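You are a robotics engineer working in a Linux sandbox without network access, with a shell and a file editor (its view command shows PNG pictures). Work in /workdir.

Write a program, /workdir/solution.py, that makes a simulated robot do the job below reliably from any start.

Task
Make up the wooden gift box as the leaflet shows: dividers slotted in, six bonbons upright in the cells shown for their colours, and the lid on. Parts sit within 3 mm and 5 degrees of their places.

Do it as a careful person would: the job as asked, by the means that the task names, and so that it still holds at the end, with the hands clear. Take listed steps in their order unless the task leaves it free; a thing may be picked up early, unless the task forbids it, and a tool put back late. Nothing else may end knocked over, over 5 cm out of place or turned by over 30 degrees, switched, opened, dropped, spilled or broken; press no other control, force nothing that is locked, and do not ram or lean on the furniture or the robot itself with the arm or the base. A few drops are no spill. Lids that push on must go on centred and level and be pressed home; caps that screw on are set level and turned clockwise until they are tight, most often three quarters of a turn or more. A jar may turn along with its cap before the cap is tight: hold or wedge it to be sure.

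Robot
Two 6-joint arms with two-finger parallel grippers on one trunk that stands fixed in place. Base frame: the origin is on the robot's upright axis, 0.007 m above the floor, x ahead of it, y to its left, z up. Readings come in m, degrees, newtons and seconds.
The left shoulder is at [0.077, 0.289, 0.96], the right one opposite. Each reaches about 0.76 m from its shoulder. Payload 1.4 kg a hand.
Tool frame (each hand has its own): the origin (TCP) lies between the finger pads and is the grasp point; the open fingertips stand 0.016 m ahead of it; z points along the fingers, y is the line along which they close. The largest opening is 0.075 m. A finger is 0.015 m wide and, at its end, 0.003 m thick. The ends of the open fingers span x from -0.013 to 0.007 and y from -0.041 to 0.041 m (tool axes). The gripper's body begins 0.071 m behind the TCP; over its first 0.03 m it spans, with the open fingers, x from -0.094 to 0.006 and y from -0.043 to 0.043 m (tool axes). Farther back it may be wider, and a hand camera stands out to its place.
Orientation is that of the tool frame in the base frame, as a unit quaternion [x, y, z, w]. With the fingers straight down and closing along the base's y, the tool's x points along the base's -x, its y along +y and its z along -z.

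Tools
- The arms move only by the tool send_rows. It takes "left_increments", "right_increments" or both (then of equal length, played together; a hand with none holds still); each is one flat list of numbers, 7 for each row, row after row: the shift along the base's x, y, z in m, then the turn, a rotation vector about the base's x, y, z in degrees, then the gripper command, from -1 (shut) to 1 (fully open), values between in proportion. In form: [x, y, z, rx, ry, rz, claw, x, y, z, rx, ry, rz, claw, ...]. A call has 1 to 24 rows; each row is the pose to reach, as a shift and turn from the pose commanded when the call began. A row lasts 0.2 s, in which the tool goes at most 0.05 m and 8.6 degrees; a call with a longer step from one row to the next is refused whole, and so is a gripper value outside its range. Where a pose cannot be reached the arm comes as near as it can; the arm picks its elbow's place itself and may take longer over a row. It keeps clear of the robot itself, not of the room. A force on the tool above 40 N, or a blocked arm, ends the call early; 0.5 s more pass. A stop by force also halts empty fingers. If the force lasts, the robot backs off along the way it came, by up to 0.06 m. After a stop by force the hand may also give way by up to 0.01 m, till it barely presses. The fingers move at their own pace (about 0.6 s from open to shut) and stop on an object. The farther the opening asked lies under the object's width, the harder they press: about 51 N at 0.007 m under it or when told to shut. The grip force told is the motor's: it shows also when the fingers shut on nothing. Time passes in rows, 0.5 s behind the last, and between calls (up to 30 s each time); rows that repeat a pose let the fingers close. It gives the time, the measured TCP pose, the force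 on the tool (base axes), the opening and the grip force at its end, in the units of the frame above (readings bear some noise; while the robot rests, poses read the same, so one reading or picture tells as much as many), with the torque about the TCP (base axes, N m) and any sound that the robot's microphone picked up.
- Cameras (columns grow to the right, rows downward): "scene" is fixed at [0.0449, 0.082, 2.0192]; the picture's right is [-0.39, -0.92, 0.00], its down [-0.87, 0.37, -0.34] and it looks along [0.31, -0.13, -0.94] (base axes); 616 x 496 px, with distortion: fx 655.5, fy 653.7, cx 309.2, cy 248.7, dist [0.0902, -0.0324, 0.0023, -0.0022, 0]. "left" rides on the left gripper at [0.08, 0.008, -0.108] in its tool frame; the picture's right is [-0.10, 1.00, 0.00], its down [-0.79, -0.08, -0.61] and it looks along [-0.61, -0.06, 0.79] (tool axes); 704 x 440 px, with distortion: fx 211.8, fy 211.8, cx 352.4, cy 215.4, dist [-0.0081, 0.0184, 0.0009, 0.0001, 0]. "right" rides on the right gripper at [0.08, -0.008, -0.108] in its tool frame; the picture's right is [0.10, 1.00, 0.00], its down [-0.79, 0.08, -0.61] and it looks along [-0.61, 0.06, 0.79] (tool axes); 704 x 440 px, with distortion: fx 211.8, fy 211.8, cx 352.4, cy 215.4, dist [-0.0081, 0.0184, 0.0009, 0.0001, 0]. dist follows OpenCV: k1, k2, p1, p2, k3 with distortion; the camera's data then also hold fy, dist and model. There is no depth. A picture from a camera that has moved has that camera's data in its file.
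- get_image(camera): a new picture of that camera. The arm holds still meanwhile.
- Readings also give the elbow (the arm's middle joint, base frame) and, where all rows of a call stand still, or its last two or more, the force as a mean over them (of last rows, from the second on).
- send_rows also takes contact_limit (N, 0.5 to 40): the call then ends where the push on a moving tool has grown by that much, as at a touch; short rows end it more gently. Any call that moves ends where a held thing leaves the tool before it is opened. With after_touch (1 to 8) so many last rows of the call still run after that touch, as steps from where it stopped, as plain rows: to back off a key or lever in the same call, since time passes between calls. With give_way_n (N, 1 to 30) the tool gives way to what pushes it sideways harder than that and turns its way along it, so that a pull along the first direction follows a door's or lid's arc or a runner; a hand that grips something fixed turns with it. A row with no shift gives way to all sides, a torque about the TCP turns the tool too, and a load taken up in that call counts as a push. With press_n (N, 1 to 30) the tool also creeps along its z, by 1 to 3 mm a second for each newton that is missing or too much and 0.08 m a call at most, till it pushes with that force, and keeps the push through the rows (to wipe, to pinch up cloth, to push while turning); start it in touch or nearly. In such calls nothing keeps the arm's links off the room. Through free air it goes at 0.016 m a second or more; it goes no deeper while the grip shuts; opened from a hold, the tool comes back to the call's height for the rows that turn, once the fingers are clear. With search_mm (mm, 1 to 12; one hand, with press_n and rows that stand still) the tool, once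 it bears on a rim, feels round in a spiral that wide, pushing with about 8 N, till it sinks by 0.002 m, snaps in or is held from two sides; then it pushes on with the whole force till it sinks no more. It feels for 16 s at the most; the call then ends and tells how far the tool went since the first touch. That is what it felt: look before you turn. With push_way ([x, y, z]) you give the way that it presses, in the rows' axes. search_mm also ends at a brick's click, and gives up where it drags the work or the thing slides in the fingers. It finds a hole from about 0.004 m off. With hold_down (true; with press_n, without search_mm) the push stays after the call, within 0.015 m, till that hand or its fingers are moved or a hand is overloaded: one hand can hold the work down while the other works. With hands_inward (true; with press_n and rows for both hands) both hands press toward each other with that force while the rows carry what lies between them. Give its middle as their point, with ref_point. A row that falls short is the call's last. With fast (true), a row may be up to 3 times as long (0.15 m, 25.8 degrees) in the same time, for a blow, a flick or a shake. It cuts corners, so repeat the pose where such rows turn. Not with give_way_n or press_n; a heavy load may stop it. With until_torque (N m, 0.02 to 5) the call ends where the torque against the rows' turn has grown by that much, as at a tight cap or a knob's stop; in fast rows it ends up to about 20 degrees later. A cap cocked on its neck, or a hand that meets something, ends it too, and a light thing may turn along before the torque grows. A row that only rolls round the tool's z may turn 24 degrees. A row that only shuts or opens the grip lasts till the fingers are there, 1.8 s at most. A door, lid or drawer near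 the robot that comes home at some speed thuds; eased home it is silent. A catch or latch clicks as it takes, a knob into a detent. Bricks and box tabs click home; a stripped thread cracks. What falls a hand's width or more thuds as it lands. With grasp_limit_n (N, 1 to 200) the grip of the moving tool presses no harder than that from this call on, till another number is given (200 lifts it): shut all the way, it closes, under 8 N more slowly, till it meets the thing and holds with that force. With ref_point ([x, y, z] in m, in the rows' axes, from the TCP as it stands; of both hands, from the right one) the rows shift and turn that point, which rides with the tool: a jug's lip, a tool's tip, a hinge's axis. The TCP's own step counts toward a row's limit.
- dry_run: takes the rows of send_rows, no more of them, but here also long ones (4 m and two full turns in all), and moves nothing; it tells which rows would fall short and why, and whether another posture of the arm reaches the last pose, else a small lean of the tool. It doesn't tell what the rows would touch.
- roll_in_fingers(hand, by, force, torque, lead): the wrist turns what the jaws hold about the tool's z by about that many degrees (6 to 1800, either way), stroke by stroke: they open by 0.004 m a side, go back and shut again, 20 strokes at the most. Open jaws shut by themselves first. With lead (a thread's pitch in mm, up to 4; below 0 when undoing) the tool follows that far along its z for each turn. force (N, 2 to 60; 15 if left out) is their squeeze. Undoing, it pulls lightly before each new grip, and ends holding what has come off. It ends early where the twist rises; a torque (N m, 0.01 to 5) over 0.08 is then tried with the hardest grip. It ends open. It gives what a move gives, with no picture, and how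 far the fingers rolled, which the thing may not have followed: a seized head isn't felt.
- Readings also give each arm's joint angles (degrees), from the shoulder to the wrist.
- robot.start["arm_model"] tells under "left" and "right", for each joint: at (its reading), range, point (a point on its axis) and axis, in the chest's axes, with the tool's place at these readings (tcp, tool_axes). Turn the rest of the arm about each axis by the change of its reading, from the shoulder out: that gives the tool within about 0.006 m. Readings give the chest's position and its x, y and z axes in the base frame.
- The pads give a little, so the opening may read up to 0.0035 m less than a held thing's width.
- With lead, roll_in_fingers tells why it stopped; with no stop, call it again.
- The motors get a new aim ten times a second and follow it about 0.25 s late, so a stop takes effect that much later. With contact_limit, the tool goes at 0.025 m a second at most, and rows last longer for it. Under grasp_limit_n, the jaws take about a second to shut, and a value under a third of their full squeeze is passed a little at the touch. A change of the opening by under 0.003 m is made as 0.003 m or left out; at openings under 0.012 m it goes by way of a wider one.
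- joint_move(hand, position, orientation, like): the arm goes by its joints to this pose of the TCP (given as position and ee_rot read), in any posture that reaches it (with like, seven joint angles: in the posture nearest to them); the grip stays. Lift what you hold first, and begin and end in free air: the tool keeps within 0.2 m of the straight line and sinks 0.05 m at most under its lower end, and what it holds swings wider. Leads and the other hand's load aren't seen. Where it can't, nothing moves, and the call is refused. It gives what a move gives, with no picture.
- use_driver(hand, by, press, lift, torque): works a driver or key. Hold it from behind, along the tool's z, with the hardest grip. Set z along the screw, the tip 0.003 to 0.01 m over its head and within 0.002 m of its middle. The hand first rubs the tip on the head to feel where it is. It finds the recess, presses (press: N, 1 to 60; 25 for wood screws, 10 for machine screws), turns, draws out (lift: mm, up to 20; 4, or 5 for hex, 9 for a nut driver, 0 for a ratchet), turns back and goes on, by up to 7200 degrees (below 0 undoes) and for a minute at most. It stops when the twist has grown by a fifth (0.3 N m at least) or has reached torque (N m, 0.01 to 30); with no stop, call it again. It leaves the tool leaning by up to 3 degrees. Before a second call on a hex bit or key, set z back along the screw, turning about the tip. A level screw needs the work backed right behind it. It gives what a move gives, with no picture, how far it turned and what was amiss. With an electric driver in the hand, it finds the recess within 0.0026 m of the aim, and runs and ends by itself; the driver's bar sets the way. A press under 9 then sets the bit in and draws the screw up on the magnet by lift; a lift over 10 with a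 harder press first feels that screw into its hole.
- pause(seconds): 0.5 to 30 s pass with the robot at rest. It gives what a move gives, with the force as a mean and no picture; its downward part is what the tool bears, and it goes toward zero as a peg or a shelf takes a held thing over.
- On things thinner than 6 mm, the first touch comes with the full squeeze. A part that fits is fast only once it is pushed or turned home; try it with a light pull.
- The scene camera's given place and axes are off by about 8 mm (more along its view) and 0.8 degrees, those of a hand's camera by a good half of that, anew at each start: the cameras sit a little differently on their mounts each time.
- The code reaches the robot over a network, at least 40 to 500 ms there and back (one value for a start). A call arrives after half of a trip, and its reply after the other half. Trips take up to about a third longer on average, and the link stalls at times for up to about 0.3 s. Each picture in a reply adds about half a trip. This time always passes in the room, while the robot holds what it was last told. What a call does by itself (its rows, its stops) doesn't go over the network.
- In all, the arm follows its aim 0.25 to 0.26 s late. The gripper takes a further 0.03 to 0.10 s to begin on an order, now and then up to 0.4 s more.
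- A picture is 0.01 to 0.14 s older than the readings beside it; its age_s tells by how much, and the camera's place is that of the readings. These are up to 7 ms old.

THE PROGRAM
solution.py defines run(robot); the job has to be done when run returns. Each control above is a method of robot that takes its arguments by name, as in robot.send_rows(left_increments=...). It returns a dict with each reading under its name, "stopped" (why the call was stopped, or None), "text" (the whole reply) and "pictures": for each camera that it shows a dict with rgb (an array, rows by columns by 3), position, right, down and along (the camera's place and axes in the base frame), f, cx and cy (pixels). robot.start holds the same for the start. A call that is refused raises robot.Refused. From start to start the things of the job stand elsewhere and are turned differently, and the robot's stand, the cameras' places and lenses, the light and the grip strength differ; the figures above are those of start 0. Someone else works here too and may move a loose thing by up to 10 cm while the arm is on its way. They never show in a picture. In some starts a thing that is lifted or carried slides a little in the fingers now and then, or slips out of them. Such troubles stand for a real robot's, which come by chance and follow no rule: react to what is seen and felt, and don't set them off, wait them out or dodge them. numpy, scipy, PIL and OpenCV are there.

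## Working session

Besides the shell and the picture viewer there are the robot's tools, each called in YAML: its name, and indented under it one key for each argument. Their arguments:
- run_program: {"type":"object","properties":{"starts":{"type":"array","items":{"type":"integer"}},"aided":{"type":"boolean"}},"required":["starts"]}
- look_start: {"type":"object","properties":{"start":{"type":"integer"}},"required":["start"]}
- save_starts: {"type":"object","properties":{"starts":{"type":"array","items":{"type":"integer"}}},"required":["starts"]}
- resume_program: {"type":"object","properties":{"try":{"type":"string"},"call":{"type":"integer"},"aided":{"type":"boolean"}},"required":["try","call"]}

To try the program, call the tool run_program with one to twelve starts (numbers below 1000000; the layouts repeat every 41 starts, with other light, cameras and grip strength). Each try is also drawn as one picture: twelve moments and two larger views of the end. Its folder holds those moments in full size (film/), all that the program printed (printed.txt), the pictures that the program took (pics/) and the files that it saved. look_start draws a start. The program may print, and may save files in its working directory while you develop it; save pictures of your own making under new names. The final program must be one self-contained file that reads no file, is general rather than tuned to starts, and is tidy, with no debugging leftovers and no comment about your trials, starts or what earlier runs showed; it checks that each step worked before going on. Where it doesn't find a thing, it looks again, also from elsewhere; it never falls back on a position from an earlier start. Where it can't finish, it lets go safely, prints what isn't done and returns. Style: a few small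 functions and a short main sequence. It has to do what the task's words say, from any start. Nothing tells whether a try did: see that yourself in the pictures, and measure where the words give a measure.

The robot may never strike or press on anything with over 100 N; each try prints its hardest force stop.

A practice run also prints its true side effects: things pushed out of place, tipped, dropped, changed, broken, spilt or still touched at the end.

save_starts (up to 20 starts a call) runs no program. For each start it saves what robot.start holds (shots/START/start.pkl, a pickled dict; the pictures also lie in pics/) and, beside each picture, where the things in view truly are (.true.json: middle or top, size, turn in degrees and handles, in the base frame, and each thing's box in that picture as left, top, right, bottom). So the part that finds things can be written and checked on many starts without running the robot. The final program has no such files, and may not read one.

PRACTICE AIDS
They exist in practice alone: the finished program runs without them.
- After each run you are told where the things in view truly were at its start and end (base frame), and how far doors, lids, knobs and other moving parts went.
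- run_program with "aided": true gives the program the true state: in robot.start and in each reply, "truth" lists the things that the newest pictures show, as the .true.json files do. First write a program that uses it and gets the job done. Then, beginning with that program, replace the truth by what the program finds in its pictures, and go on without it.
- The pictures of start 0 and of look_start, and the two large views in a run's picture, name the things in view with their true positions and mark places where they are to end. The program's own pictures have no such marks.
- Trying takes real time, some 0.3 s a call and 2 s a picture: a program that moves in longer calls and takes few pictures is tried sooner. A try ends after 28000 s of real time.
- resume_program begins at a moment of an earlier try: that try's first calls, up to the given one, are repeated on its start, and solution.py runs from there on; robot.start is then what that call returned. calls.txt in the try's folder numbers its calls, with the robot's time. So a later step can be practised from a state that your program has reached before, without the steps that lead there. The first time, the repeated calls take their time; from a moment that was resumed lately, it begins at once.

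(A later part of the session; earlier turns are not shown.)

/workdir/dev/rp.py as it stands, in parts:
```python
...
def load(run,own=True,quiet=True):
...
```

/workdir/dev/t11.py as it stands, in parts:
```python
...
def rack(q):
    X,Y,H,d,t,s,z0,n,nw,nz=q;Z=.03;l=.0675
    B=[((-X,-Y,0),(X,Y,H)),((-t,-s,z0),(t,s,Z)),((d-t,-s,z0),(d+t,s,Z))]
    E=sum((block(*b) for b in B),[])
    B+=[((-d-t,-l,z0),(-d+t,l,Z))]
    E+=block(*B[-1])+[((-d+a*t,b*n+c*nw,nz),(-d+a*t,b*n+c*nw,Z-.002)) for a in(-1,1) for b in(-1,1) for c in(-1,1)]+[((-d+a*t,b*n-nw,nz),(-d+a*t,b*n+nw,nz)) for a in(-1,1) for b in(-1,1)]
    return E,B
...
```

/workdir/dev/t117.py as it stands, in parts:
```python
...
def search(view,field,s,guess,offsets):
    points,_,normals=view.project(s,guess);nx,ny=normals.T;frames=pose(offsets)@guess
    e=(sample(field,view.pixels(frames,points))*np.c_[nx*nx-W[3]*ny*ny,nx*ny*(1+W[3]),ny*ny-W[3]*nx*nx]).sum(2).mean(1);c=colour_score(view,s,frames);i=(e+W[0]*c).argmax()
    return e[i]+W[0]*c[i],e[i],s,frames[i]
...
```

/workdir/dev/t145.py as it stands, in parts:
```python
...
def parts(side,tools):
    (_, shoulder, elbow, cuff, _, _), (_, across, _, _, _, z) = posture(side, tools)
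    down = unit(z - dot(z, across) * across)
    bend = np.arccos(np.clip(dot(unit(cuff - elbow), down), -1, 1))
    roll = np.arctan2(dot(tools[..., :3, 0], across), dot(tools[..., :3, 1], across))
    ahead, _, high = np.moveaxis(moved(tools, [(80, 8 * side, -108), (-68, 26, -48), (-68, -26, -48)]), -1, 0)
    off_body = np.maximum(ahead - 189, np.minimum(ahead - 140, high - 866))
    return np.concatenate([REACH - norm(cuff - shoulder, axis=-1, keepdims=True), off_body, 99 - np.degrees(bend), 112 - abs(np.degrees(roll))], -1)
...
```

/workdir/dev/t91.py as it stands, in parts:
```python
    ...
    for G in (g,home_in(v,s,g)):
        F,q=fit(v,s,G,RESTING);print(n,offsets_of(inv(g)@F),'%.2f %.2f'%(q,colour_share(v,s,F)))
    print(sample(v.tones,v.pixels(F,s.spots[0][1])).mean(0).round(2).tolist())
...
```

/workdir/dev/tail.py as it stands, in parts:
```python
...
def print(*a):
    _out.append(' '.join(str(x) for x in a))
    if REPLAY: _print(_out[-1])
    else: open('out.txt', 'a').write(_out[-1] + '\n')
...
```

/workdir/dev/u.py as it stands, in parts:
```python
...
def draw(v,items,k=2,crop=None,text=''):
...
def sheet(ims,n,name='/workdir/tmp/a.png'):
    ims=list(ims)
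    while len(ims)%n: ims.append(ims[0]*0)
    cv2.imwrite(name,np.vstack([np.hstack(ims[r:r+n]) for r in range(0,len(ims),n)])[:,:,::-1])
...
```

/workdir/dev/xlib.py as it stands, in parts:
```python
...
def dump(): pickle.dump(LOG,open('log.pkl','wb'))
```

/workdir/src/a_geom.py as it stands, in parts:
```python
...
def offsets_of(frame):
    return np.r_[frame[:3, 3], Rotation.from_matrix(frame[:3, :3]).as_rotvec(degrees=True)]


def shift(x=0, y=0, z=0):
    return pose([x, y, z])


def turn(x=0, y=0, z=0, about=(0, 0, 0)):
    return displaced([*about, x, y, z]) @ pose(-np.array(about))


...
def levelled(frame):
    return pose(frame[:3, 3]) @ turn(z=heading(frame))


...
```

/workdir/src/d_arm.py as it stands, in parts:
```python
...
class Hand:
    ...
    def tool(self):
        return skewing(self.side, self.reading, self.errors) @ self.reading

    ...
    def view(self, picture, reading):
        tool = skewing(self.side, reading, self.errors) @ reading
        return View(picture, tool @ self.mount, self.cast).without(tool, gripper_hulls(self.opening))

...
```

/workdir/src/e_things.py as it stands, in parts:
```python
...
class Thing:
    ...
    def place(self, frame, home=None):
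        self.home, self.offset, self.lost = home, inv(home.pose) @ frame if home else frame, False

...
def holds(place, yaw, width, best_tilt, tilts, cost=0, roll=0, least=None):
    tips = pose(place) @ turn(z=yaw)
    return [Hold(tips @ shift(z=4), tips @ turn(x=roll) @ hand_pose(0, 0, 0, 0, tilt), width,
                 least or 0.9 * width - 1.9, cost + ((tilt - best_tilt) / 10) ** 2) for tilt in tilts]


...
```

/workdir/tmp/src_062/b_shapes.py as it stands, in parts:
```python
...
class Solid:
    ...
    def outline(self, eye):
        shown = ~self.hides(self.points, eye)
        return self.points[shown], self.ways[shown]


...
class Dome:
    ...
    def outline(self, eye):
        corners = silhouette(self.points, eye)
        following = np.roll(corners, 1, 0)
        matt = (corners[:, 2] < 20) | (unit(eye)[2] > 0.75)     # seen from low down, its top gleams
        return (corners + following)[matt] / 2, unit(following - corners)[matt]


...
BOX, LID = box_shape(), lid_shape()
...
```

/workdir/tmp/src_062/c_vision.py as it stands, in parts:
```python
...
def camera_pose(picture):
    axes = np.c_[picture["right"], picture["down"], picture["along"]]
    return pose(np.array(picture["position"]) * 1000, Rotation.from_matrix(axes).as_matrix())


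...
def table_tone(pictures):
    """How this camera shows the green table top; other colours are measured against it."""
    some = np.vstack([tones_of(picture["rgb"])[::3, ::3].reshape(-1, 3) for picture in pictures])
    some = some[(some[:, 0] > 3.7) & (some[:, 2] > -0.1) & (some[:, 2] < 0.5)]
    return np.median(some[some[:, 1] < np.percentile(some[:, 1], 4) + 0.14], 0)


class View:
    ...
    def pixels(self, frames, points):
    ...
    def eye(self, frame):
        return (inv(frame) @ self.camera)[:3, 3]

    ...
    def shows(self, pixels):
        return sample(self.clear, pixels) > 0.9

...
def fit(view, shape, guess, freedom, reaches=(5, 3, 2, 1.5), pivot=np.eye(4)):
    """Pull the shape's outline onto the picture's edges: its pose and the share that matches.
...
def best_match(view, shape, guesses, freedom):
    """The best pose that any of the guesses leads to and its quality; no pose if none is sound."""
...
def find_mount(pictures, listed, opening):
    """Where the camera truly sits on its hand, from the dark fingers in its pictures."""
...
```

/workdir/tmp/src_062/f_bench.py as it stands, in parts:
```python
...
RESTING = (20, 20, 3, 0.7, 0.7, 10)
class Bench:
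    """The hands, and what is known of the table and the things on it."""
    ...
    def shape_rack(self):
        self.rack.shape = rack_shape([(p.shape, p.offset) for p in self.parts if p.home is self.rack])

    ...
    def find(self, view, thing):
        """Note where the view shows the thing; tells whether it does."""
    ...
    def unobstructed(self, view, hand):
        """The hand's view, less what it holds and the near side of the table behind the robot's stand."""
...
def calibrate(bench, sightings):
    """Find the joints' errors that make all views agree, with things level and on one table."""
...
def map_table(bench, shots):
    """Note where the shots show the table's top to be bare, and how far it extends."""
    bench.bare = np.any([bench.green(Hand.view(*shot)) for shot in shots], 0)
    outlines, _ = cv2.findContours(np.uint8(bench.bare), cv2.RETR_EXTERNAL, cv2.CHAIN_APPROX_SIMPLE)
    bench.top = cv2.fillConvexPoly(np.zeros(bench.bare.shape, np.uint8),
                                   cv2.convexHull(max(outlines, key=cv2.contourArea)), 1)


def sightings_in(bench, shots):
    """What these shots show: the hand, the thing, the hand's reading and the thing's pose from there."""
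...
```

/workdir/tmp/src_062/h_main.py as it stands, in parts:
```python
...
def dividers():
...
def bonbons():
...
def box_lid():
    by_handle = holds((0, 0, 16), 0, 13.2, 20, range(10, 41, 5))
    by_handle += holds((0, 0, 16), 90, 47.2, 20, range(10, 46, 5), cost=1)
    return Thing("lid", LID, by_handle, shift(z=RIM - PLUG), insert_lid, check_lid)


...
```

```bash
cd /workdir; cat dev/pj.py; ls runs/067_start325/pics/*.png | tail -24 | xargs -n1 basename | tr '\n' ' '; echo; ls runs/067_start331/pics/*.png | xargs -n1 basename | tr '\n' ' '; tail -3 runs/067_start331/calls.txt; cat src/c_vision.py
```

```text
"""poses of the pictures of a clean run: pj.py RUN a b [show indices]"""
from u import *
d=glob.glob('/workdir/runs/*'+sys.argv[1])[0];F=sorted(glob.glob(d+'/pics/*.png'),key=lambda f:int(os.path.basename(f).split('_')[0]))[3:]
N=[l.split()[:2] for l in open(d+'/calls.txt') if 'get_image' in l];a,b=int(sys.argv[2]),int(sys.argv[3]);ims=[]
for f,(n,t) in zip(F,N):
    if a<=int(n)<=b:
        j=json.load(open(f[:-4]+'.json'));s=1 if 'left' in f else -1
        M=camera_pose(dict(position=[.08,.008*s,-.108],right=[-.1*s,1,0],down=[-.79,-.08*s,-.61],along=[-.61,-.06*s,.79]));T=camera_pose(j)@inv(M)
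        print(n,'lr'[s<0],T[:3,3].round().astype(int),'y%.0f t%.0f sl%.0f'%(heading(T),np.degrees(np.arccos(-T[2,2])),slack(s,T)),end='; ')
    if n in sys.argv[4:]:
        im=cv2.resize(cv2.imread(f)[20:270,202:502],None,fx=1.4,fy=1.4,interpolation=cv2.INTER_CUBIC);cv2.putText(im,n,(3,16),0,.55,(0,255,255),2);ims.append(im[...,::-1])
if ims: sheet(ims,3)
341_left.png 343_left.png 347_left.png 350_left.png 353_left.png 356_left.png 359_left.png 362_left.png 364_left.png 368_left.png 373_right.png 377_left.png 382_right.png 385_left.png 391_right.png 394_left.png 399_right.png 402_left.png 408_right.png 411_left.png 416_right.png 419_left.png 425_right.png 428_left.png 
000_left.png 000_right.png 000_scene.png 004_left.png 006_left.png 009_left.png 012_left.png 014_left.png 018_right.png 021_right.png 023_right.png 026_right.png 028_right.png 035_left.png 039_left.png 042_left.png 044_left.png 049_left.png 054_left.png 060_left.png 063_left.png 070_left.png 072_left.png 074_left.png 077_left.png 079_left.png 082_left.png 086_left.png 088_left.png 093_left.png 095_left.png 100_left.png 106_right.png 109_left.png 112_left.png 116_left.png 122_right.png 126_left.png 128_left.png 133_left.png 139_right.png 142_left.png 144_left.png 149_left.png 155_right.png 158_left.png 160_left.png 165_left.png 170_right.png 174_left.png 176_left.png 180_left.png 181_left.png 185_left.png 187_left.png 189_left.png 191_left.png 193_left.png 199_left.png 201_left.png 206_left.png 179 426.2 s send_rows
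180 430.6 s send_rows
181 432.6 s send_rows
# ------------------------------------------------------------------------------------ seeing

PATCH = 5


def camera_pose(picture):
    axes = np.c_[picture["right"], picture["down"], picture["along"]]
    return pose(np.array(picture["position"]) * 1000, Rotation.from_matrix(axes).as_matrix())


def blurred(image, sigma):
    return cv2.GaussianBlur(image, (0, 0), sigma)


def sample(image, pixels, method=cv2.INTER_LINEAR):
    """The image's values at these places; zero outside it."""
    flat = pixels.reshape(-1, pixels.shape[-2], 2).astype(np.float32)
    parts = [cv2.remap(image, flat[i:i + 30000], None, method) for i in range(0, len(flat), 30000)]
    return np.concatenate(parts).reshape(pixels.shape[:-1] + image.shape[2:])


def tones_of(rgb, blur=1):
    red, green, blue = cv2.split(np.log(blurred(np.float32(rgb), blur) + 12))
    return np.dstack([(red + green) / 2, red - green, green - blue])


def table_tone(pictures):
    """How this camera shows the green table top; other colours are measured against it."""
    some = np.vstack([tones_of(picture["rgb"])[::3, ::3].reshape(-1, 3) for picture in pictures])
    some = some[(some[:, 0] > 3.7) & (some[:, 2] > -0.1) & (some[:, 2] < 0.5)]
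    return np.median(some[some[:, 1] < np.percentile(some[:, 1], 4) + 0.14], 0)


class View:
    """A picture, the pose of its camera, and which of its pixels nothing known covers."""

    def __init__(self, picture, camera, cast=0):
        self.picture, self.camera, self.cast = picture, camera, cast
        self.rgb = picture["rgb"].astype(np.float32)
        red, green, blue = cv2.split(self.rgb + 12)
        self.layers = np.dstack([self.rgb, 50 * np.log(2 * red / (green + blue))])
        self.clear = np.zeros(self.rgb.shape[:2], np.float32)
        self.clear[4:-4, 4:-4] = 1
        self.colour_maps = {}

    def pixels(self, frames, points):
        seen = moved(inv(self.camera) @ frames, points)
        depth = np.maximum(seen[..., 2], 1)
        x, y = np.clip(seen[..., 0] / depth, -4, 4), np.clip(seen[..., 1] / depth, -4, 4)
        lens, r = self.picture, x * x + y * y
        k1, k2, p1, p2, k3 = lens.get("dist", np.zeros(5))
        within = np.minimum(r, 4)
        gain = 1 + within * (k1 + within * (k2 + within * k3))
        u = x * gain + 2 * p1 * x * y + p2 * (r + 2 * x * x)
        v = y * gain + 2 * p2 * x * y + p1 * (r + 2 * y * y)
        return np.stack([u * lens["f"] + lens["cx"], v * lens.get("fy", lens["f"]) + lens["cy"]], -1)

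    def eye(self, frame):
        return (inv(frame) @ self.camera)[:3, 3]

    def without(self, frame, hulls):
        """This view, less what these convex pieces of a thing at that pose hide."""
        view = copy(self)
        view.clear, view.colour_maps = self.clear.copy(), {}
        for points in hulls:
            polygon = cv2.convexHull(self.pixels(frame, points).round().astype(np.int32))
            cv2.fillConvexPoly(view.clear, polygon, 0)
            cv2.polylines(view.clear, [polygon], True, 0, 4)
        return view

    def shows(self, pixels):
        return sample(self.clear, pixels) > 0.9

    @cached_property
    def tones(self):
        return np.minimum(tones_of(self.rgb) - self.cast, np.float32([9, 1.5, 1.2]))

    def colour(self, name):
        """From 1 where a pixel has this colour to -1 where it has not; 0 where it is covered."""
        if name not in self.colour_maps:
            middle, spread = np.float32(COLOURS[name])
            if name != "table":     # other things share only half of what is odd in the table's tone
                middle -= (self.cast - GREEN_TOP) / 2
            distance = (((self.tones - middle) / spread) ** 2).sum(2)
            self.colour_maps[name] = (2 / (1 + distance ** 3) - 1) * self.clear
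        return self.colour_maps[name]

    @cached_property
    def edges(self):
        """Strength and direction of the picture's edges, the latter by twice its angle."""
        tones = tones_of(self.rgb, 0.8) * np.float32([1, 2.5, 1.2])
        dx, dy = cv2.Sobel(tones, -1, 1, 0), cv2.Sobel(tones, -1, 0, 1)
        return np.dstack([dot(dx, dx) - dot(dy, dy), 2 * dot(dx, dy)]) / (dot(dx, dx) + dot(dy, dy) + 0.3)

    def edge_field(self, blur):
        return blurred(self.edges * self.clear[..., None], blur)

    def project(self, shape, frame):
        """The shape's visible outline: points, their pixels, and the normals in the picture."""
        points, ways = shape.outline(self.eye(frame))
        pixels = self.pixels(frame, points)
        run = self.pixels(frame, points + ways) - pixels
        normals = run[:, ::-1] * [1, -1] / (norm(run, axis=1, keepdims=True) + 1e-9)
        shown = self.shows(pixels)
        if shown.sum() < max(12, len(shown) / 6):
            raise Trouble("too little of it is in view")
        return points[shown], pixels[shown], normals[shown]

    def edges_near(self, pixels, normals, reach):
        """How far along each normal the likeliest edge lies, and how strong it is."""
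        steps = np.arange(-reach - 1.5, reach + 1.6, 0.5)
        lines = pixels[:, None] + steps[:, None] * normals[:, None]
        beside = (normals[:, ::-1] * [1, -1])[:, None]
        profile = sum(sample(self.layers, lines + k * beside, cv2.INTER_CUBIC) for k in (-1, 0, 1)) / 3
        slope = norm(profile[:, 2:] - profile[:, :-2], axis=2)
        before, here, after, steps = slope[:, :-2], slope[:, 1:-1], slope[:, 2:], steps[2:-2]
        peaks = here * ((here >= before) & (here > after) & self.shows(lines[:, 2:-2]))
        best = np.arange(len(peaks)), (peaks * np.exp(-(steps / reach) ** 2)).argmax(1)
        bend = np.minimum(before[best] - 2 * here[best] + after[best], -1e-3)
        return steps[best[1]] + np.clip((before[best] - after[best]) / bend, -1, 1) / 4, peaks[best]


def colour_score(view, spots, frames):
    """How well the colours suit a shape's spots at each of these poses, from -1 to 1."""
    total = sum(weight * sample(view.colour(colour), view.pixels(frames, points)).mean(-1)
                for colour, points, weight in spots)
    return total / sum(abs(weight) for _, _, weight in spots)


def edge_score(view, field, shape, frames):
    """How well the edges follow the shape's outline at each of these neighbouring poses."""
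    points, _, normals = view.project(shape, frames[len(frames) // 2])
    x, y = normals.T
    return (sample(field, view.pixels(frames, points)) * np.c_[x * x - y * y, 2 * x * y]).sum(2).mean(1)


def colour_share(view, shape, frame):
    """The share of the shape's visible surface that has its main colour."""
    colour, points, _ = shape.spots[0]
    pixels = view.pixels(frame, points)
    return (sample(view.colour(colour), pixels) > 0).sum() / max(view.shows(pixels).sum(), 1)


def fit(view, shape, guess, freedom, reaches=(5, 3, 2, 1.5), pivot=np.eye(4)):
    """Pull the shape's outline onto the picture's edges: its pose and the share that matches.

    The freedom tells how far it may lie from the guess, along and about the pivot's axes.
    """
    def frames(offsets):
        return guess @ pivot @ displaced(offsets) @ inv(pivot)

    offsets, stiffness = np.zeros(6), 1 / np.square(freedom, dtype=float)
    for reach in reaches:
        points, pixels, normals = view.project(shape, frames(offsets))
        gaps, strength = view.edges_near(pixels, normals, reach)
        nudged = view.pixels(frames(offsets + 0.01 * np.eye(6)), points)
        slopes = ((nudged - pixels) * normals).sum(2).T / 0.01
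        trust, step = np.clip((strength - 4) / 25, 0, 1), np.zeros(6)
        for scale in (reach / 2, reach / 3, reach / 4, reach / 5):
            weights = trust / (1 + ((gaps - slopes @ step) / scale) ** 2) * 4
            step = np.linalg.solve(slopes.T * weights @ slopes + np.diag(stiffness),
                                   slopes.T * weights @ gaps - stiffness * offsets)
        offsets += step
    rarity = ((normals @ normals.T) ** 8).sum(1) ** -0.5     # lest long parallel edges decide alone
    return frames(offsets), np.average((abs(gaps - slopes @ step) < 0.7) & (strength > 6), weights=rarity)


def home_in(view, shape, guess):
    """The pose near the guess that colours and edges support best, found on ever finer grids."""
    for step, count in ((6, 4), (2, 2)):
        eye = view.eye(guess)
        pixel = norm(eye) / view.picture["f"]
        across = np.arange(-count, count + 1) * step * min(pixel, 1.0)
        turns = np.arange(-2, 3) * step / 2 if shape.symmetry > 1 else [0]
        offsets = grid(across, across, np.array([-1, 0, 1]) * step * 0.008, [0], [0], turns)
        offsets[:, :3] = offsets[:, :3] * [1, 1, 0] + offsets[:, 2:3] * eye
        frames, field = guess @ displaced(offsets), view.edge_field(step / 2 / max(pixel, 1))
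        scores = 2 * edge_score(view, field, shape, frames) + colour_score(view, shape.spots, frames)
        guess = frames[scores.argmax()]
    return guess


def match_tipped(view, shapes, guesses, reach):
    """Which of these shapes of a bonbon is seen within reach of a guess: how clearly, the shape, its pose."""
    def best(shape, guess, reach, step, depths=(0,)):
        across, eye = np.arange(-reach, reach + 0.1, step), view.eye(guess)
        frames = guess @ pose(grid(across, across, depths) @ facing_axes(eye))
        try:
            scores = edge_score(view, field, shape, frames)
        except Trouble:
            return 0, shape, guess
        scores += 0.4 * colour_score(view, shape.spots_from(eye), frames)
        return scores.max(), shape, frames[scores.argmax()]

    field = view.edge_field(0.7)
    rough = [max((best(shape, guess, reach, 1.2) for guess in guesses), key=itemgetter(0)) for shape in shapes]
    return max((best(shape, frame, 0.6, 0.6, range(-4, 5, 2)) for _, shape, frame in rough), key=itemgetter(0))


def patches(height):
    """The middles of the squares in which the table is mapped."""
    return grid(np.arange(150, 800, PATCH), np.arange(-450, 550, PATCH), [height]).reshape(650 // PATCH, -1, 3)


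def sweep(view, shape, height, area):
    """The likeliest poses of the shape anywhere in this area of the table."""
    colour, points, _ = shape.spots[0]
    pixels = view.pixels(shift(z=points[:, 2].mean()), patches(height))
    hits = np.uint8(sample(cv2.dilate(view.colour(colour), np.ones((3, 3))), pixels) > 0)
    size = 2 * int(norm(points[:, :2], axis=1).min() / PATCH) + 1
    places = patches(height)[cv2.dilate(hits, np.ones((size, size))) & area > 0]
    if not len(places):
        return []
    frames = np.concatenate([pose(places) @ turn(z=angle) for angle in range(0, shape.symmetry, 10)])
    scores = np.concatenate([colour_score(view, shape.spots, frames[i:i + 4000])
                             for i in range(0, len(frames), 4000)])
    found = []
    while len(found) < 3 and scores.max() > 0.25:
        found.append(frames[scores.argmax()])
        apart = norm(frames[:, :2, 3] - found[-1][:2, 3], axis=1)
        scores[(apart < 20) & (frames[:, :3, 0] @ found[-1][:3, 0] > 0.8)] = -1
    return found


def best_match(view, shape, guesses, freedom):
    """The best pose that any of the guesses leads to and its quality; no pose if none is sound."""
    solid = isinstance(shape, Solid)

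    def starts(guess):
        yield guess
        yield home_in(view, shape, guess)
        if solid and best is not None:      # one side of a wall is like the other
            yield from guess @ pose(circle(4, 0, 8))
            ways = np.array([(1, 0, 0), (0, 1, 0), unit(view.eye(best))])
            yield from levelled(best) @ pose(np.vstack([np.zeros(3), 7 * ways, -7 * ways]))

    best, best_quality, best_score = None, 0, -np.inf
    for guess in guesses:
        with suppress(Trouble):
            for start in starts(guess):
                frame, quality = fit(view, shape, start, freedom)
                rise, slope = frame[2, 3] - guess[2, 3], lean(inv(guess) @ frame)
                score = quality - solid * (0.03 * (rise / freedom[2]) ** 2 + 0.01 * (slope / freedom[3]) ** 2)
                sound = quality > 0.55 and abs(rise) < 3 * freedom[2] + 0.02 * norm(view.eye(guess))
                sound &= slope < 4 + 2 * freedom[3]
                sound &= colour_share(view, shape, frame) > 0.4 or quality > 0.8 and solid
                if sound and score > best_score + 0.02:
                    best, best_quality, best_score = frame, quality, score
                if best_score > 0.96:
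                    return best, best_quality
    return best, best_quality


def find_mount(pictures, listed, opening):
    """Where the camera truly sits on its hand, from the dark fingers in its pictures."""
    view = View({**pictures[0], "rgb": np.max([p["rgb"] for p in pictures], 0)}, listed)
    fingers = Solid([[(0, 0, 90), (1, 1, 91)]], finger_edges(opening), [])
    fingers.points, fingers.ways = along(fingers.edges, least=10)
    points, _, normals = view.project(fingers, np.eye(4))
    frames = pose(grid(*[np.arange(-13.5, 14, 1.5)] * 3))
    pixels, light = view.pixels(frames, points), np.log(blurred(view.rgb[..., 1], 1) + 10)
    contrast = sample(light, pixels + 2 * normals) - sample(light, pixels - 2 * normals)
    guess = frames[np.minimum(contrast, 0.6).mean(1).argmax()]
    tool, quality = fit(view, fingers, guess, (5, 5, 5, 0.3, 0.3, 0.3), (3, 2, 1.5))
    if quality < 0.7:
        raise Trouble("a hand's camera does not show its fingers clearly")
    return inv(tool) @ listed
```

```bash
cd /workdir; cat dev/u.py | head -20; python3 - <<'E'
import cv2,numpy as np
def im(r,n): 
    a=cv2.resize(cv2.imread(f'/workdir/runs/067_start{r}/pics/{n}.png')[0:300,172:532],None,fx=1.2,fy=1.2,interpolation=cv2.INTER_CUBIC); cv2.putText(a,f'{r} {n}',(3,16),0,.55,(0,255,255),2); return a
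L=[im(325,n) for n in('364_left','368_left','373_right','377_left')]+[im(331,n) for n in('072_left','074_left','077_left','079_left','082_left','086_left','088_left','093_left','095_left','100_left','106_right','109_left')]
cv2.imwrite('/workdir/tmp/a.png',np.vstack([np.hstack(L[i:i+4]) for i in range(0,16,4)]))
E
```

```text
import sys,glob,pickle,json,os,time
exec(''.join(open(f).read() for f in sorted(glob.glob('/workdir/src/*.py'))))
np.set_printoptions(precision=1,suppress=True,linewidth=200)
def tpose(t): return shift(t['centre'][0]*1e3,t['centre'][1]*1e3,t['foot_top_z'][0]*1e3)@turn(z=t['yaw'])
def draw(v,items,k=2,crop=None,text=''):
    im=cv2.resize(v.picture['rgb'],None,fx=k,fy=k,interpolation=cv2.INTER_CUBIC);al=[]
    for shape,T,col in items:
        if T is None: continue
        try: uv=v.project(shape,T)[1]
        except Trouble: uv=v.pixels(T,shape.outline(v.eye(T))[0])
        al.append(uv)
        for u in uv: cv2.circle(im,tuple(int(round(a)) for a in (u+.5)*k-.5),int(k>=2),col,-1)
    if crop:
        c=((al[0].min(0)+al[0].max(0))/2*k).astype(int) if al else np.array([352,150])*k;w,h=crop
        x0=int(np.clip(c[0]-w//2,0,im.shape[1]-w));y0=int(np.clip(c[1]-h//2,0,im.shape[0]-h));im=im[y0:y0+h,x0:x0+w]
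    im=np.ascontiguousarray(im);cv2.putText(im,str(text),(3,16),0,.55,(255,255,0),2)
    return im
def sheet(ims,n,name='/workdir/tmp/a.png'):
    ims=list(ims)
    while len(ims)%n: ims.append(ims[0]*0)
```

View /workdir/tmp/a.png

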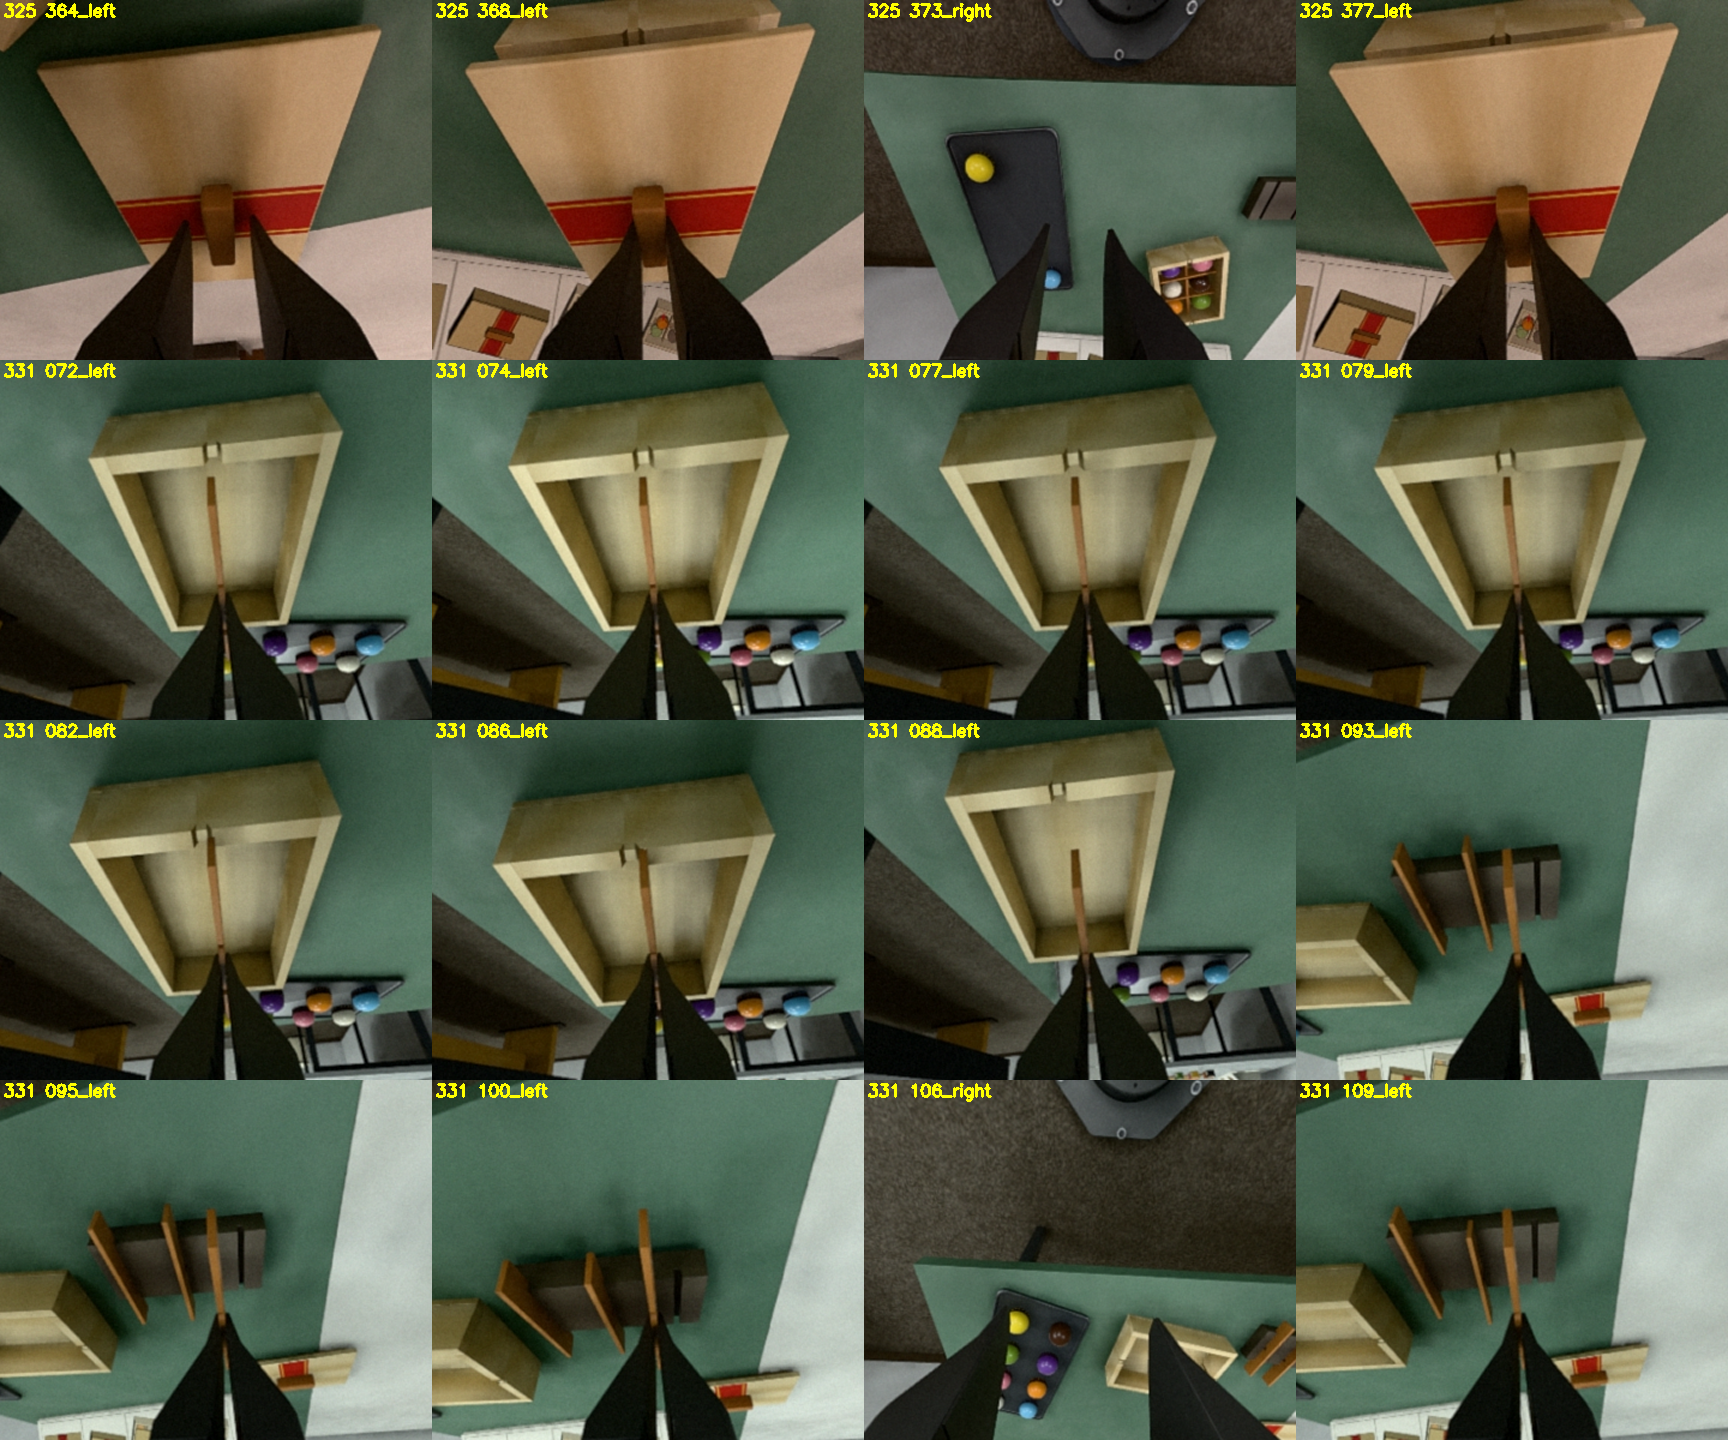

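```bash
cd /workdir/dev; cat > cl.py <<'E'
"""rebuild the bench of a clean run from its pictures"""
from u import *
def pic(d,n):
    f=glob.glob(f'{d}/pics/{n}*.png')[0]; j=json.load(open(f[:-4]+'.json')); j['rgb']=cv2.imread(f)[...,::-1].copy(); j['hand']='left' if 'left' in f else 'right'; return j
def listed(s): return camera_pose(dict(position=[.08,.008*s,-.108],right=[-.1*s,1,0],down=[-.79,-.08*s,-.61],along=[-.61,-.06*s,.79]))
def rebuild(run):
    d=glob.glob('/workdir/runs/*'+run)[0]
    class R: pass
    r=R(); r.start={'pictures':{}}
    for n,s in(('left',1),('right',-1)):
        p=pic(d,'000_'+n); T=camera_pose(p)@inv(listed(s)); r.start['pictures'][n]=p
        r.start.update({n+'_position':T[:3,3]/1e3,n+'_ee_rot':Rotation.from_matrix(T[:3,:3]).as_quat(),n+'_gripper_width':.075,n+'_grip_force':0,n+'_wrist_force':[0,0,0]})
    b=Bench(r,[*dividers(),*bonbons(),box_lid()]); b.d=d
    F=sorted(os.path.basename(f)[:3] for f in glob.glob(d+'/pics/*.png'))[3:13]; shots=[]
    for h,fs in zip(b.hands,(F[:5],F[5:])):
        h.listed=h.mount; P=[pic(d,n) for n in fs]; shots+=[(h,p,camera_pose(p)@inv(h.listed)) for p in P]
        h.mount,h.cast=find_mount(P,h.mount,75),table_tone(P)
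    map_table(b,shots)
    for _ in range(2): calibrate(b,list(sightings_in(b,shots))); map_table(b,shots)
    return b
def cached(run):
    f=f'/workdir/tmp/cl_{run}.pkl'; keys=('errors','mount','cast','listed')
    if not os.path.exists(f):
        b=rebuild(run); pickle.dump((b.hands[0].robot.start,b.d,b.table,b.top,b.bare,[[getattr(h,k) for k in keys] for h in b.hands],[(t.offset,t.lost) for t in b.things]),open(f,'wb'))
    start,d,table,top,bare,H,T=pickle.load(open(f,'rb'))
    class R: pass
    r=R(); r.start=start; b=Bench(r,[*dividers(),*bonbons(),box_lid()]); b.d,b.table,b.top,b.bare=d,table,top,bare
    for h,v in zip(b.hands,H):
        for k,x in zip(keys,v): setattr(h,k,x)
    for t,(o,l) in zip(b.things,T): t.offset,t.lost=o,l
    return b
def look(b,n,opening):
    p=pic(b.d,n); h=b.hands[p['hand']=='right']; h.opening=opening; h.reading=camera_pose(p)@inv(h.listed); return h,h.view(p,h.reading)
E
cat > t151.py <<'E'
from cl import *
b=cached('067_start331'); print(b.table,[h.errors for h in b.hands],offsets_of(b.rack.pose))
L=b.parts[0]; L.place(L.pose); b.shape_rack(); ims=[]
for n in '093 095 100 109 112 116 126 128 133 142 144 149 174 176 180 181'.split():
    h,v=look(b,n,2); tilt=np.degrees(np.arccos(-h.tool[2,2])); hold=min(L.holds,key=lambda x:abs(np.degrees(np.arccos(-x.tool[2,2]))-tilt)+100*(x.tool[0,2]<0))
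    h.held,h.grasp=L,inv(hold.tool); v=b.unobstructed(v,h); g=b.rack.pose
    f,q=best_match(v,b.rack.shape,[levelled(g)],RESTING); f2,q2=fit(v,b.rack.shape,levelled(g),RESTING); ok=b.find(v,b.rack)
    print(n,ok,'%.2f %.2f'%(q,q2),offsets_of(f2 if f is None else f),'div',offsets_of(inv((f2 if f is None else f)@turn(z=90))@h.tool@h.grasp))
    ims.append(draw(v,[(b.rack.shape,f2 if f is None else f,(0,255,0))],2,(420,260),f'{n} {q:.2f} {q2:.2f}'))
sheet(ims,4)
E
timeout 500 python3 t151.py
```

```text
741.9779208522734 [array([-0.8,  0.2,  0.3,  2.5,  0.7, -0.8]), array([-1.1,  1. , -0.4,  5.8, -0.8,  3.1])] [ 443.6  163.7  742.3   -0.    -0.  -102.6]
093 True 0.94 0.94 [ 444.2  164.6  742.7   -0.2   -0.1 -102.4] div [-0.4 24.8 65.   0.1  0.3 -0.4]
095 True 0.95 0.95 [ 444.3  164.9  742.8   -0.3   -0.1 -102.4] div [ 0.6 25.8 54.2  0.1 -0.  -0.1]
100 False 0.00 0.50 [ 444.7  165.3  743.8   -1.1    1.  -102.6] div [ 5.  26.1 18.7  0.  -1.9  0.2]
109 True 0.89 0.89 [ 444.8  163.1  742.8    0.    -0.3 -102.9] div [ 0.5 26.3 62.2  0.6  1.2  0.5]
112 True 0.90 0.90 [ 444.9  163.4  742.8   -0.3   -0.4 -103. ] div [-0.6 25.8 52.4  0.7  0.1  0.3]
116 False 0.00 0.50 [ 445.4  164.7  743.8   -1.1    0.7 -102.7] div [ 2.5 24.9 18.9  0.3 -1.4  0. ]
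126 True 0.87 0.87 [ 445.   162.6  741.9   -0.2   -0.2 -103.1] div [-0.7 25.9 62.3  0.6  0.9  0.7]
128 True 0.87 0.87 [ 445.5  163.7  742.8   -0.1   -0.5 -103. ] div [-0.1 24.7 53.   0.2  0.4  0.2]
133 False 0.00 0.50 [ 445.9  163.8  743.6   -0.6    0.4 -103. ] div [ 2.7 25.4 19.1  0.1 -1.3  0. ]
142 True 0.88 0.88 [ 445.4  162.9  742.7   -0.1   -0.2 -103.2] div [-0.1 25.9 62.4  0.4  1.1  0.5]
144 True 0.86 0.86 [ 446.   163.3  742.4   -0.1   -0.5 -103.2] div [ 0.1 25.7 54.2  0.5  0.3  0.4]
149 False 0.00 0.51 [ 446.5  163.5  742.9   -0.3    0.2 -103.3] div [ 2.2 24.7 19.4 -0.1 -0.9  0.4]
174 True 0.88 0.88 [ 448.   162.4  742.4   -0.    -0.6 -103.9] div [-2.4 24.5 63.1  0.5  2.   0.7]
176 True 0.87 0.87 [ 448.6  163.8  742.3   -0.2   -0.6 -103.8] div [-0.9 25.2 53.7  0.4  0.5  0.2]
180 True 0.62 0.51 [ 449.8  163.3  745.2   -3.3    4.2 -103.5] div [ 1.  25.6 17.5 -0.  -4.6  0.1]
181 False 0.00 0.71 [ 449.7  163.3  745.    -4.1    4.9 -103.6] div [ 0.9 25.6 17.8  0.1 -5.4  0.2]
```

View /workdir/tmp/a.png

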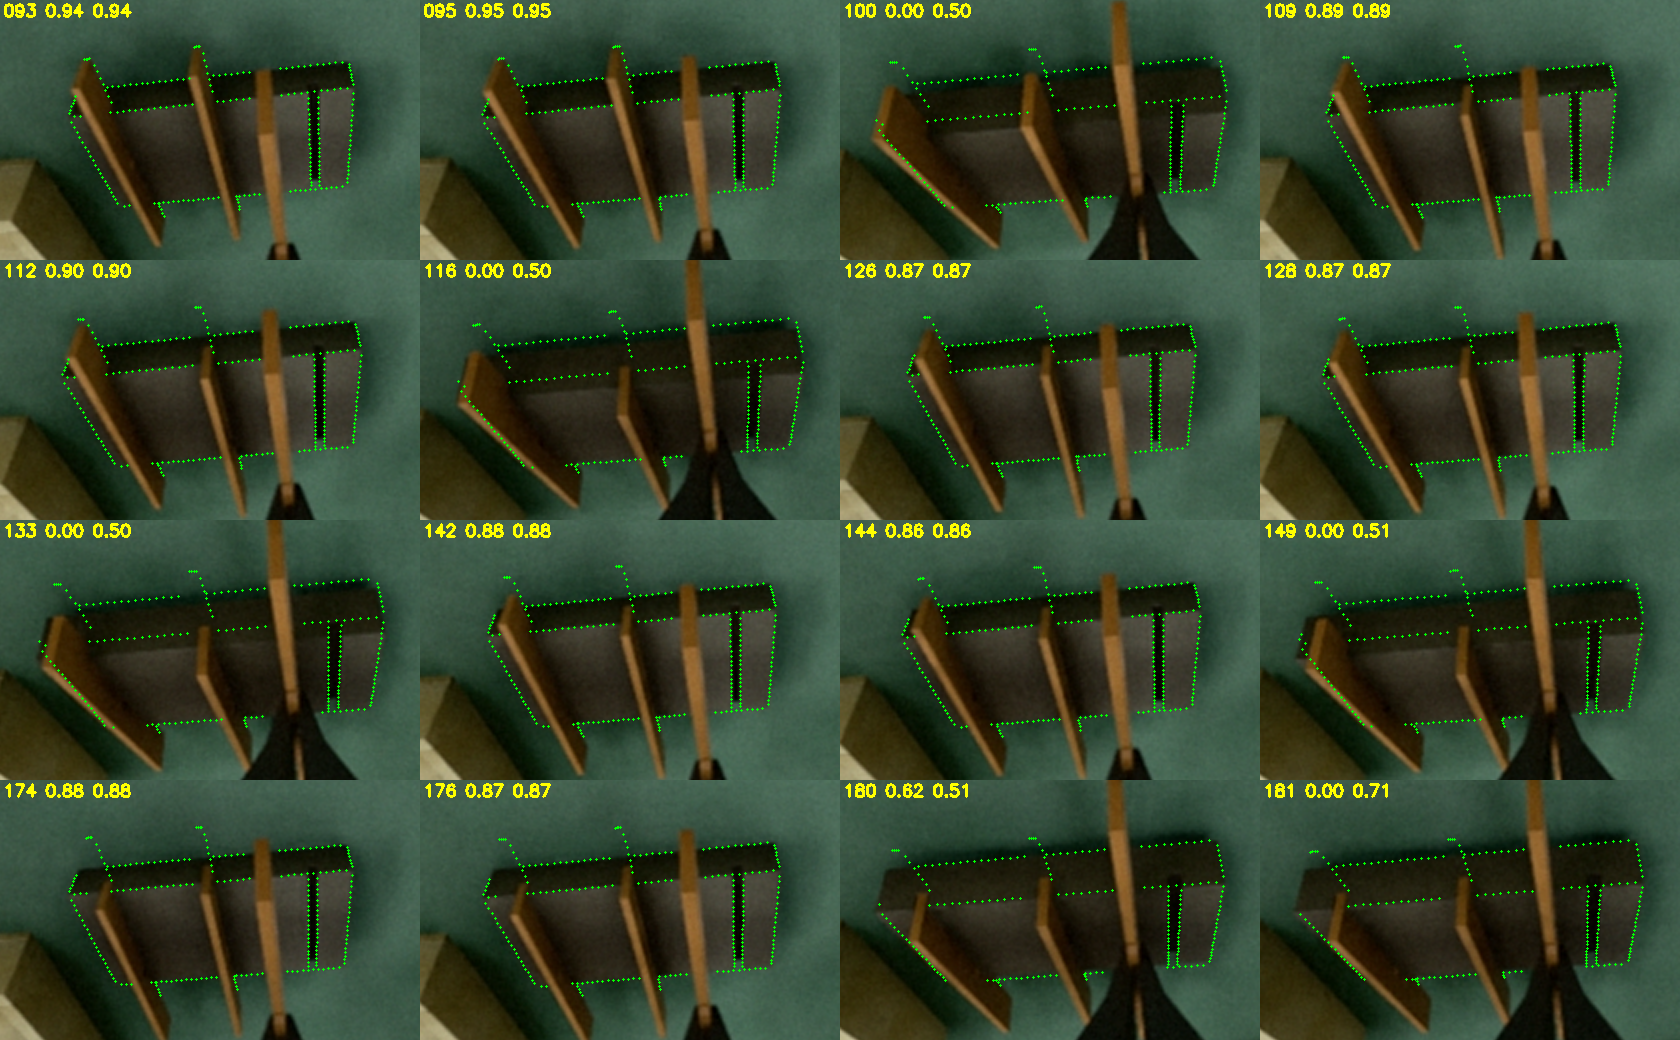

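```bash
cd /workdir/dev; cat > t152.py <<'E'
import glob,re,numpy as np,collections
R=[];c=collections.Counter()
for f in sorted(glob.glob('/workdir/runs/0[456]*/out.txt')):
    r=f.split('/')[-2]
    if int(r[:3])<44: continue
    t=open(f).read()
    c.update(re.sub(r'green|brown|pink|orange|white|purple|left|right|row \d+','X',x)[:90] for x in set(re.findall(r'Trying again: (.*(?:divider|rack|lid).*)',t)))
    m=re.search(r'PICK #\d+ long divider.*?\n(.*?)(SEAT|Trying again: [^\n]*)',t,re.S)
    if not m: continue
    rows=[np.array(x.split(),float) for x in re.findall(r'^  #\d+ \[([^\]]*)\]',m.group(1),re.M)]
    s=[x for x in rows if 32.5<x[2]<39]
    if s: 
        i=[k for k,x in enumerate(rows) if x is s[0]][0]
        R.append((abs(s[0][1]+66*np.radians(s[0][5])),r,len(rows)-i,m.group(2)[-22:]))
R.sort(); print(len(R),np.percentile([r[0] for r in R],[50,75,90,95]).round(1))
for r in R:
    if r[0]>1.3 or r[2]!=3 or r[3]!='SEAT': print('%.1f'%r[0],*r[1:])
print(c)
E
python3 t152.py; cat > t153.py <<'E'
from cl import *
b=cached('067_start331'); L=b.parts[0]; b.box.place(shift(465,0,b.table)@turn(z=-100))
for n in '070 072 074 077 079 082 086 088'.split():
    h,v=look(b,n,2); 
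    if n=='070': tilt=np.degrees(np.arccos(-h.tool[2,2])); hold=min(L.holds,key=lambda x:abs(np.degrees(np.arccos(-x.tool[2,2]))-tilt)+100*(x.tool[0,2]<0))
    h.held,h.grasp=L,inv(hold.tool); v=b.unobstructed(v,h); ok=b.find(v,b.box)
    print(n,ok,offsets_of(b.box.pose),offsets_of(inv(b.box.pose)@h.tool@h.grasp))
b=cached('067_start325'); L=b.parts[-1]; b.box.place(shift(497,60,b.table)@turn(z=20)); ims=[]
for n in '373 368 373 377 382 385'.split():
    h,v=look(b,n,12 if n in('368','377','385') else 40)
    if h.side==1:
        tilt=np.degrees(np.arccos(-h.tool[2,2])); hold=min(L.holds[:7],key=lambda x:abs(np.degrees(np.arccos(-x.tool[2,2]))-tilt)); h.held,h.grasp=L,inv(hold.tool); print('tilt',tilt)
    v=b.unobstructed(v,h); g=b.box.pose; ok=b.find(v,b.box)
    p,_=BOX.outline(v.eye(g)); s=v.shows(v.pixels(g,p))
    print(n,ok,offsets_of(b.box.pose),s.sum(),len(s))
    ims.append(draw(v,[(BOX,b.box.pose,(0,255,0))],1,None,n)[:260,150:550])
sheet(ims,3)
E
timeout 500 python3 t153.py
```

```text
75 [0.4 0.7 1.2 1.3]
0.4 045_start237 4 SEAT
0.6 051_start259 5 SEAT
0.8 044_start214 2  turned in the fingers
0.8 044_start217 3 long divider is caught
1.3 057_start292 3 SEAT
1.4 044_start221 6 SEAT
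1.4 053_start276 3 SEAT
1.5 050_start259 4 vider rests on the rim
1.5 058_start293 3 SEAT
Counter({'the short divider has slid in the fingers': 6, 'the lid is not where it was': 5, 'the short divider is caught': 3, 'the long divider has slid in the fingers': 2, 'the long divider has turned in the fingers': 1, 'the long divider is caught': 1, 'the rack is not where it was': 1, 'the long divider rests on the rim': 1})
070 True [ 459.8  -12.7  744.7   -0.    -0.1 -104.8] [-1.1  1.7 54.9  0.5 -0.2  0.6]
072 True [ 459.9  -12.8  744.6   -0.    -0.1 -104.7] [ 0.2 -1.  53.4  0.2  0.   0.2]
074 True [ 461.3  -11.2  745.3    0.    -0.2 -104.5] [ 3.4 -1.5 46.5 -0.5 -4.1 -0.4]
077 True [ 461.6  -11.   745.4    0.1   -0.2 -104.5] [ 2.6 -0.5 47.2 -0.3 -4.2 -0.2]
079 True [ 461.5  -10.9  745.5    0.1   -0.2 -104.5] [ 1.4 -0.4 48.9 -0.2 -4.2 -0.1]
082 True [ 461.3  -10.5  744.7    0.1   -0.1 -104.5] [-1.   3.1 44.   0.1 -4.6  0.1]
086 True [ 461.4   -9.5  744.5    0.1    0.  -104.4] [-1.9  4.7 35.   1.1 -5.1  0.1]
088 True [ 462.   -10.6  745.3    0.    -0.  -104.5] [-2.4  6.2 79.1  1.1 -5.1  0.3]
373 True [492.2  44.  728.7   0.1   0.4  17.8] 303 522
tilt 19.40061533955167
368 False [492.2  44.  728.7   0.1   0.4  17.8] 57 450
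373 True [491.6  43.4 729.5  -0.    0.5  17.8] 276 522
tilt 19.124908873618196
377 False [491.6  43.4 729.5  -0.    0.5  17.8] 59 450
382 True [492.3  43.9 728.7   0.3   0.5  17.8] 277 522
tilt 19.338388622598615
385 False [492.3  43.9 728.7   0.3   0.5  17.8] 65 450
```

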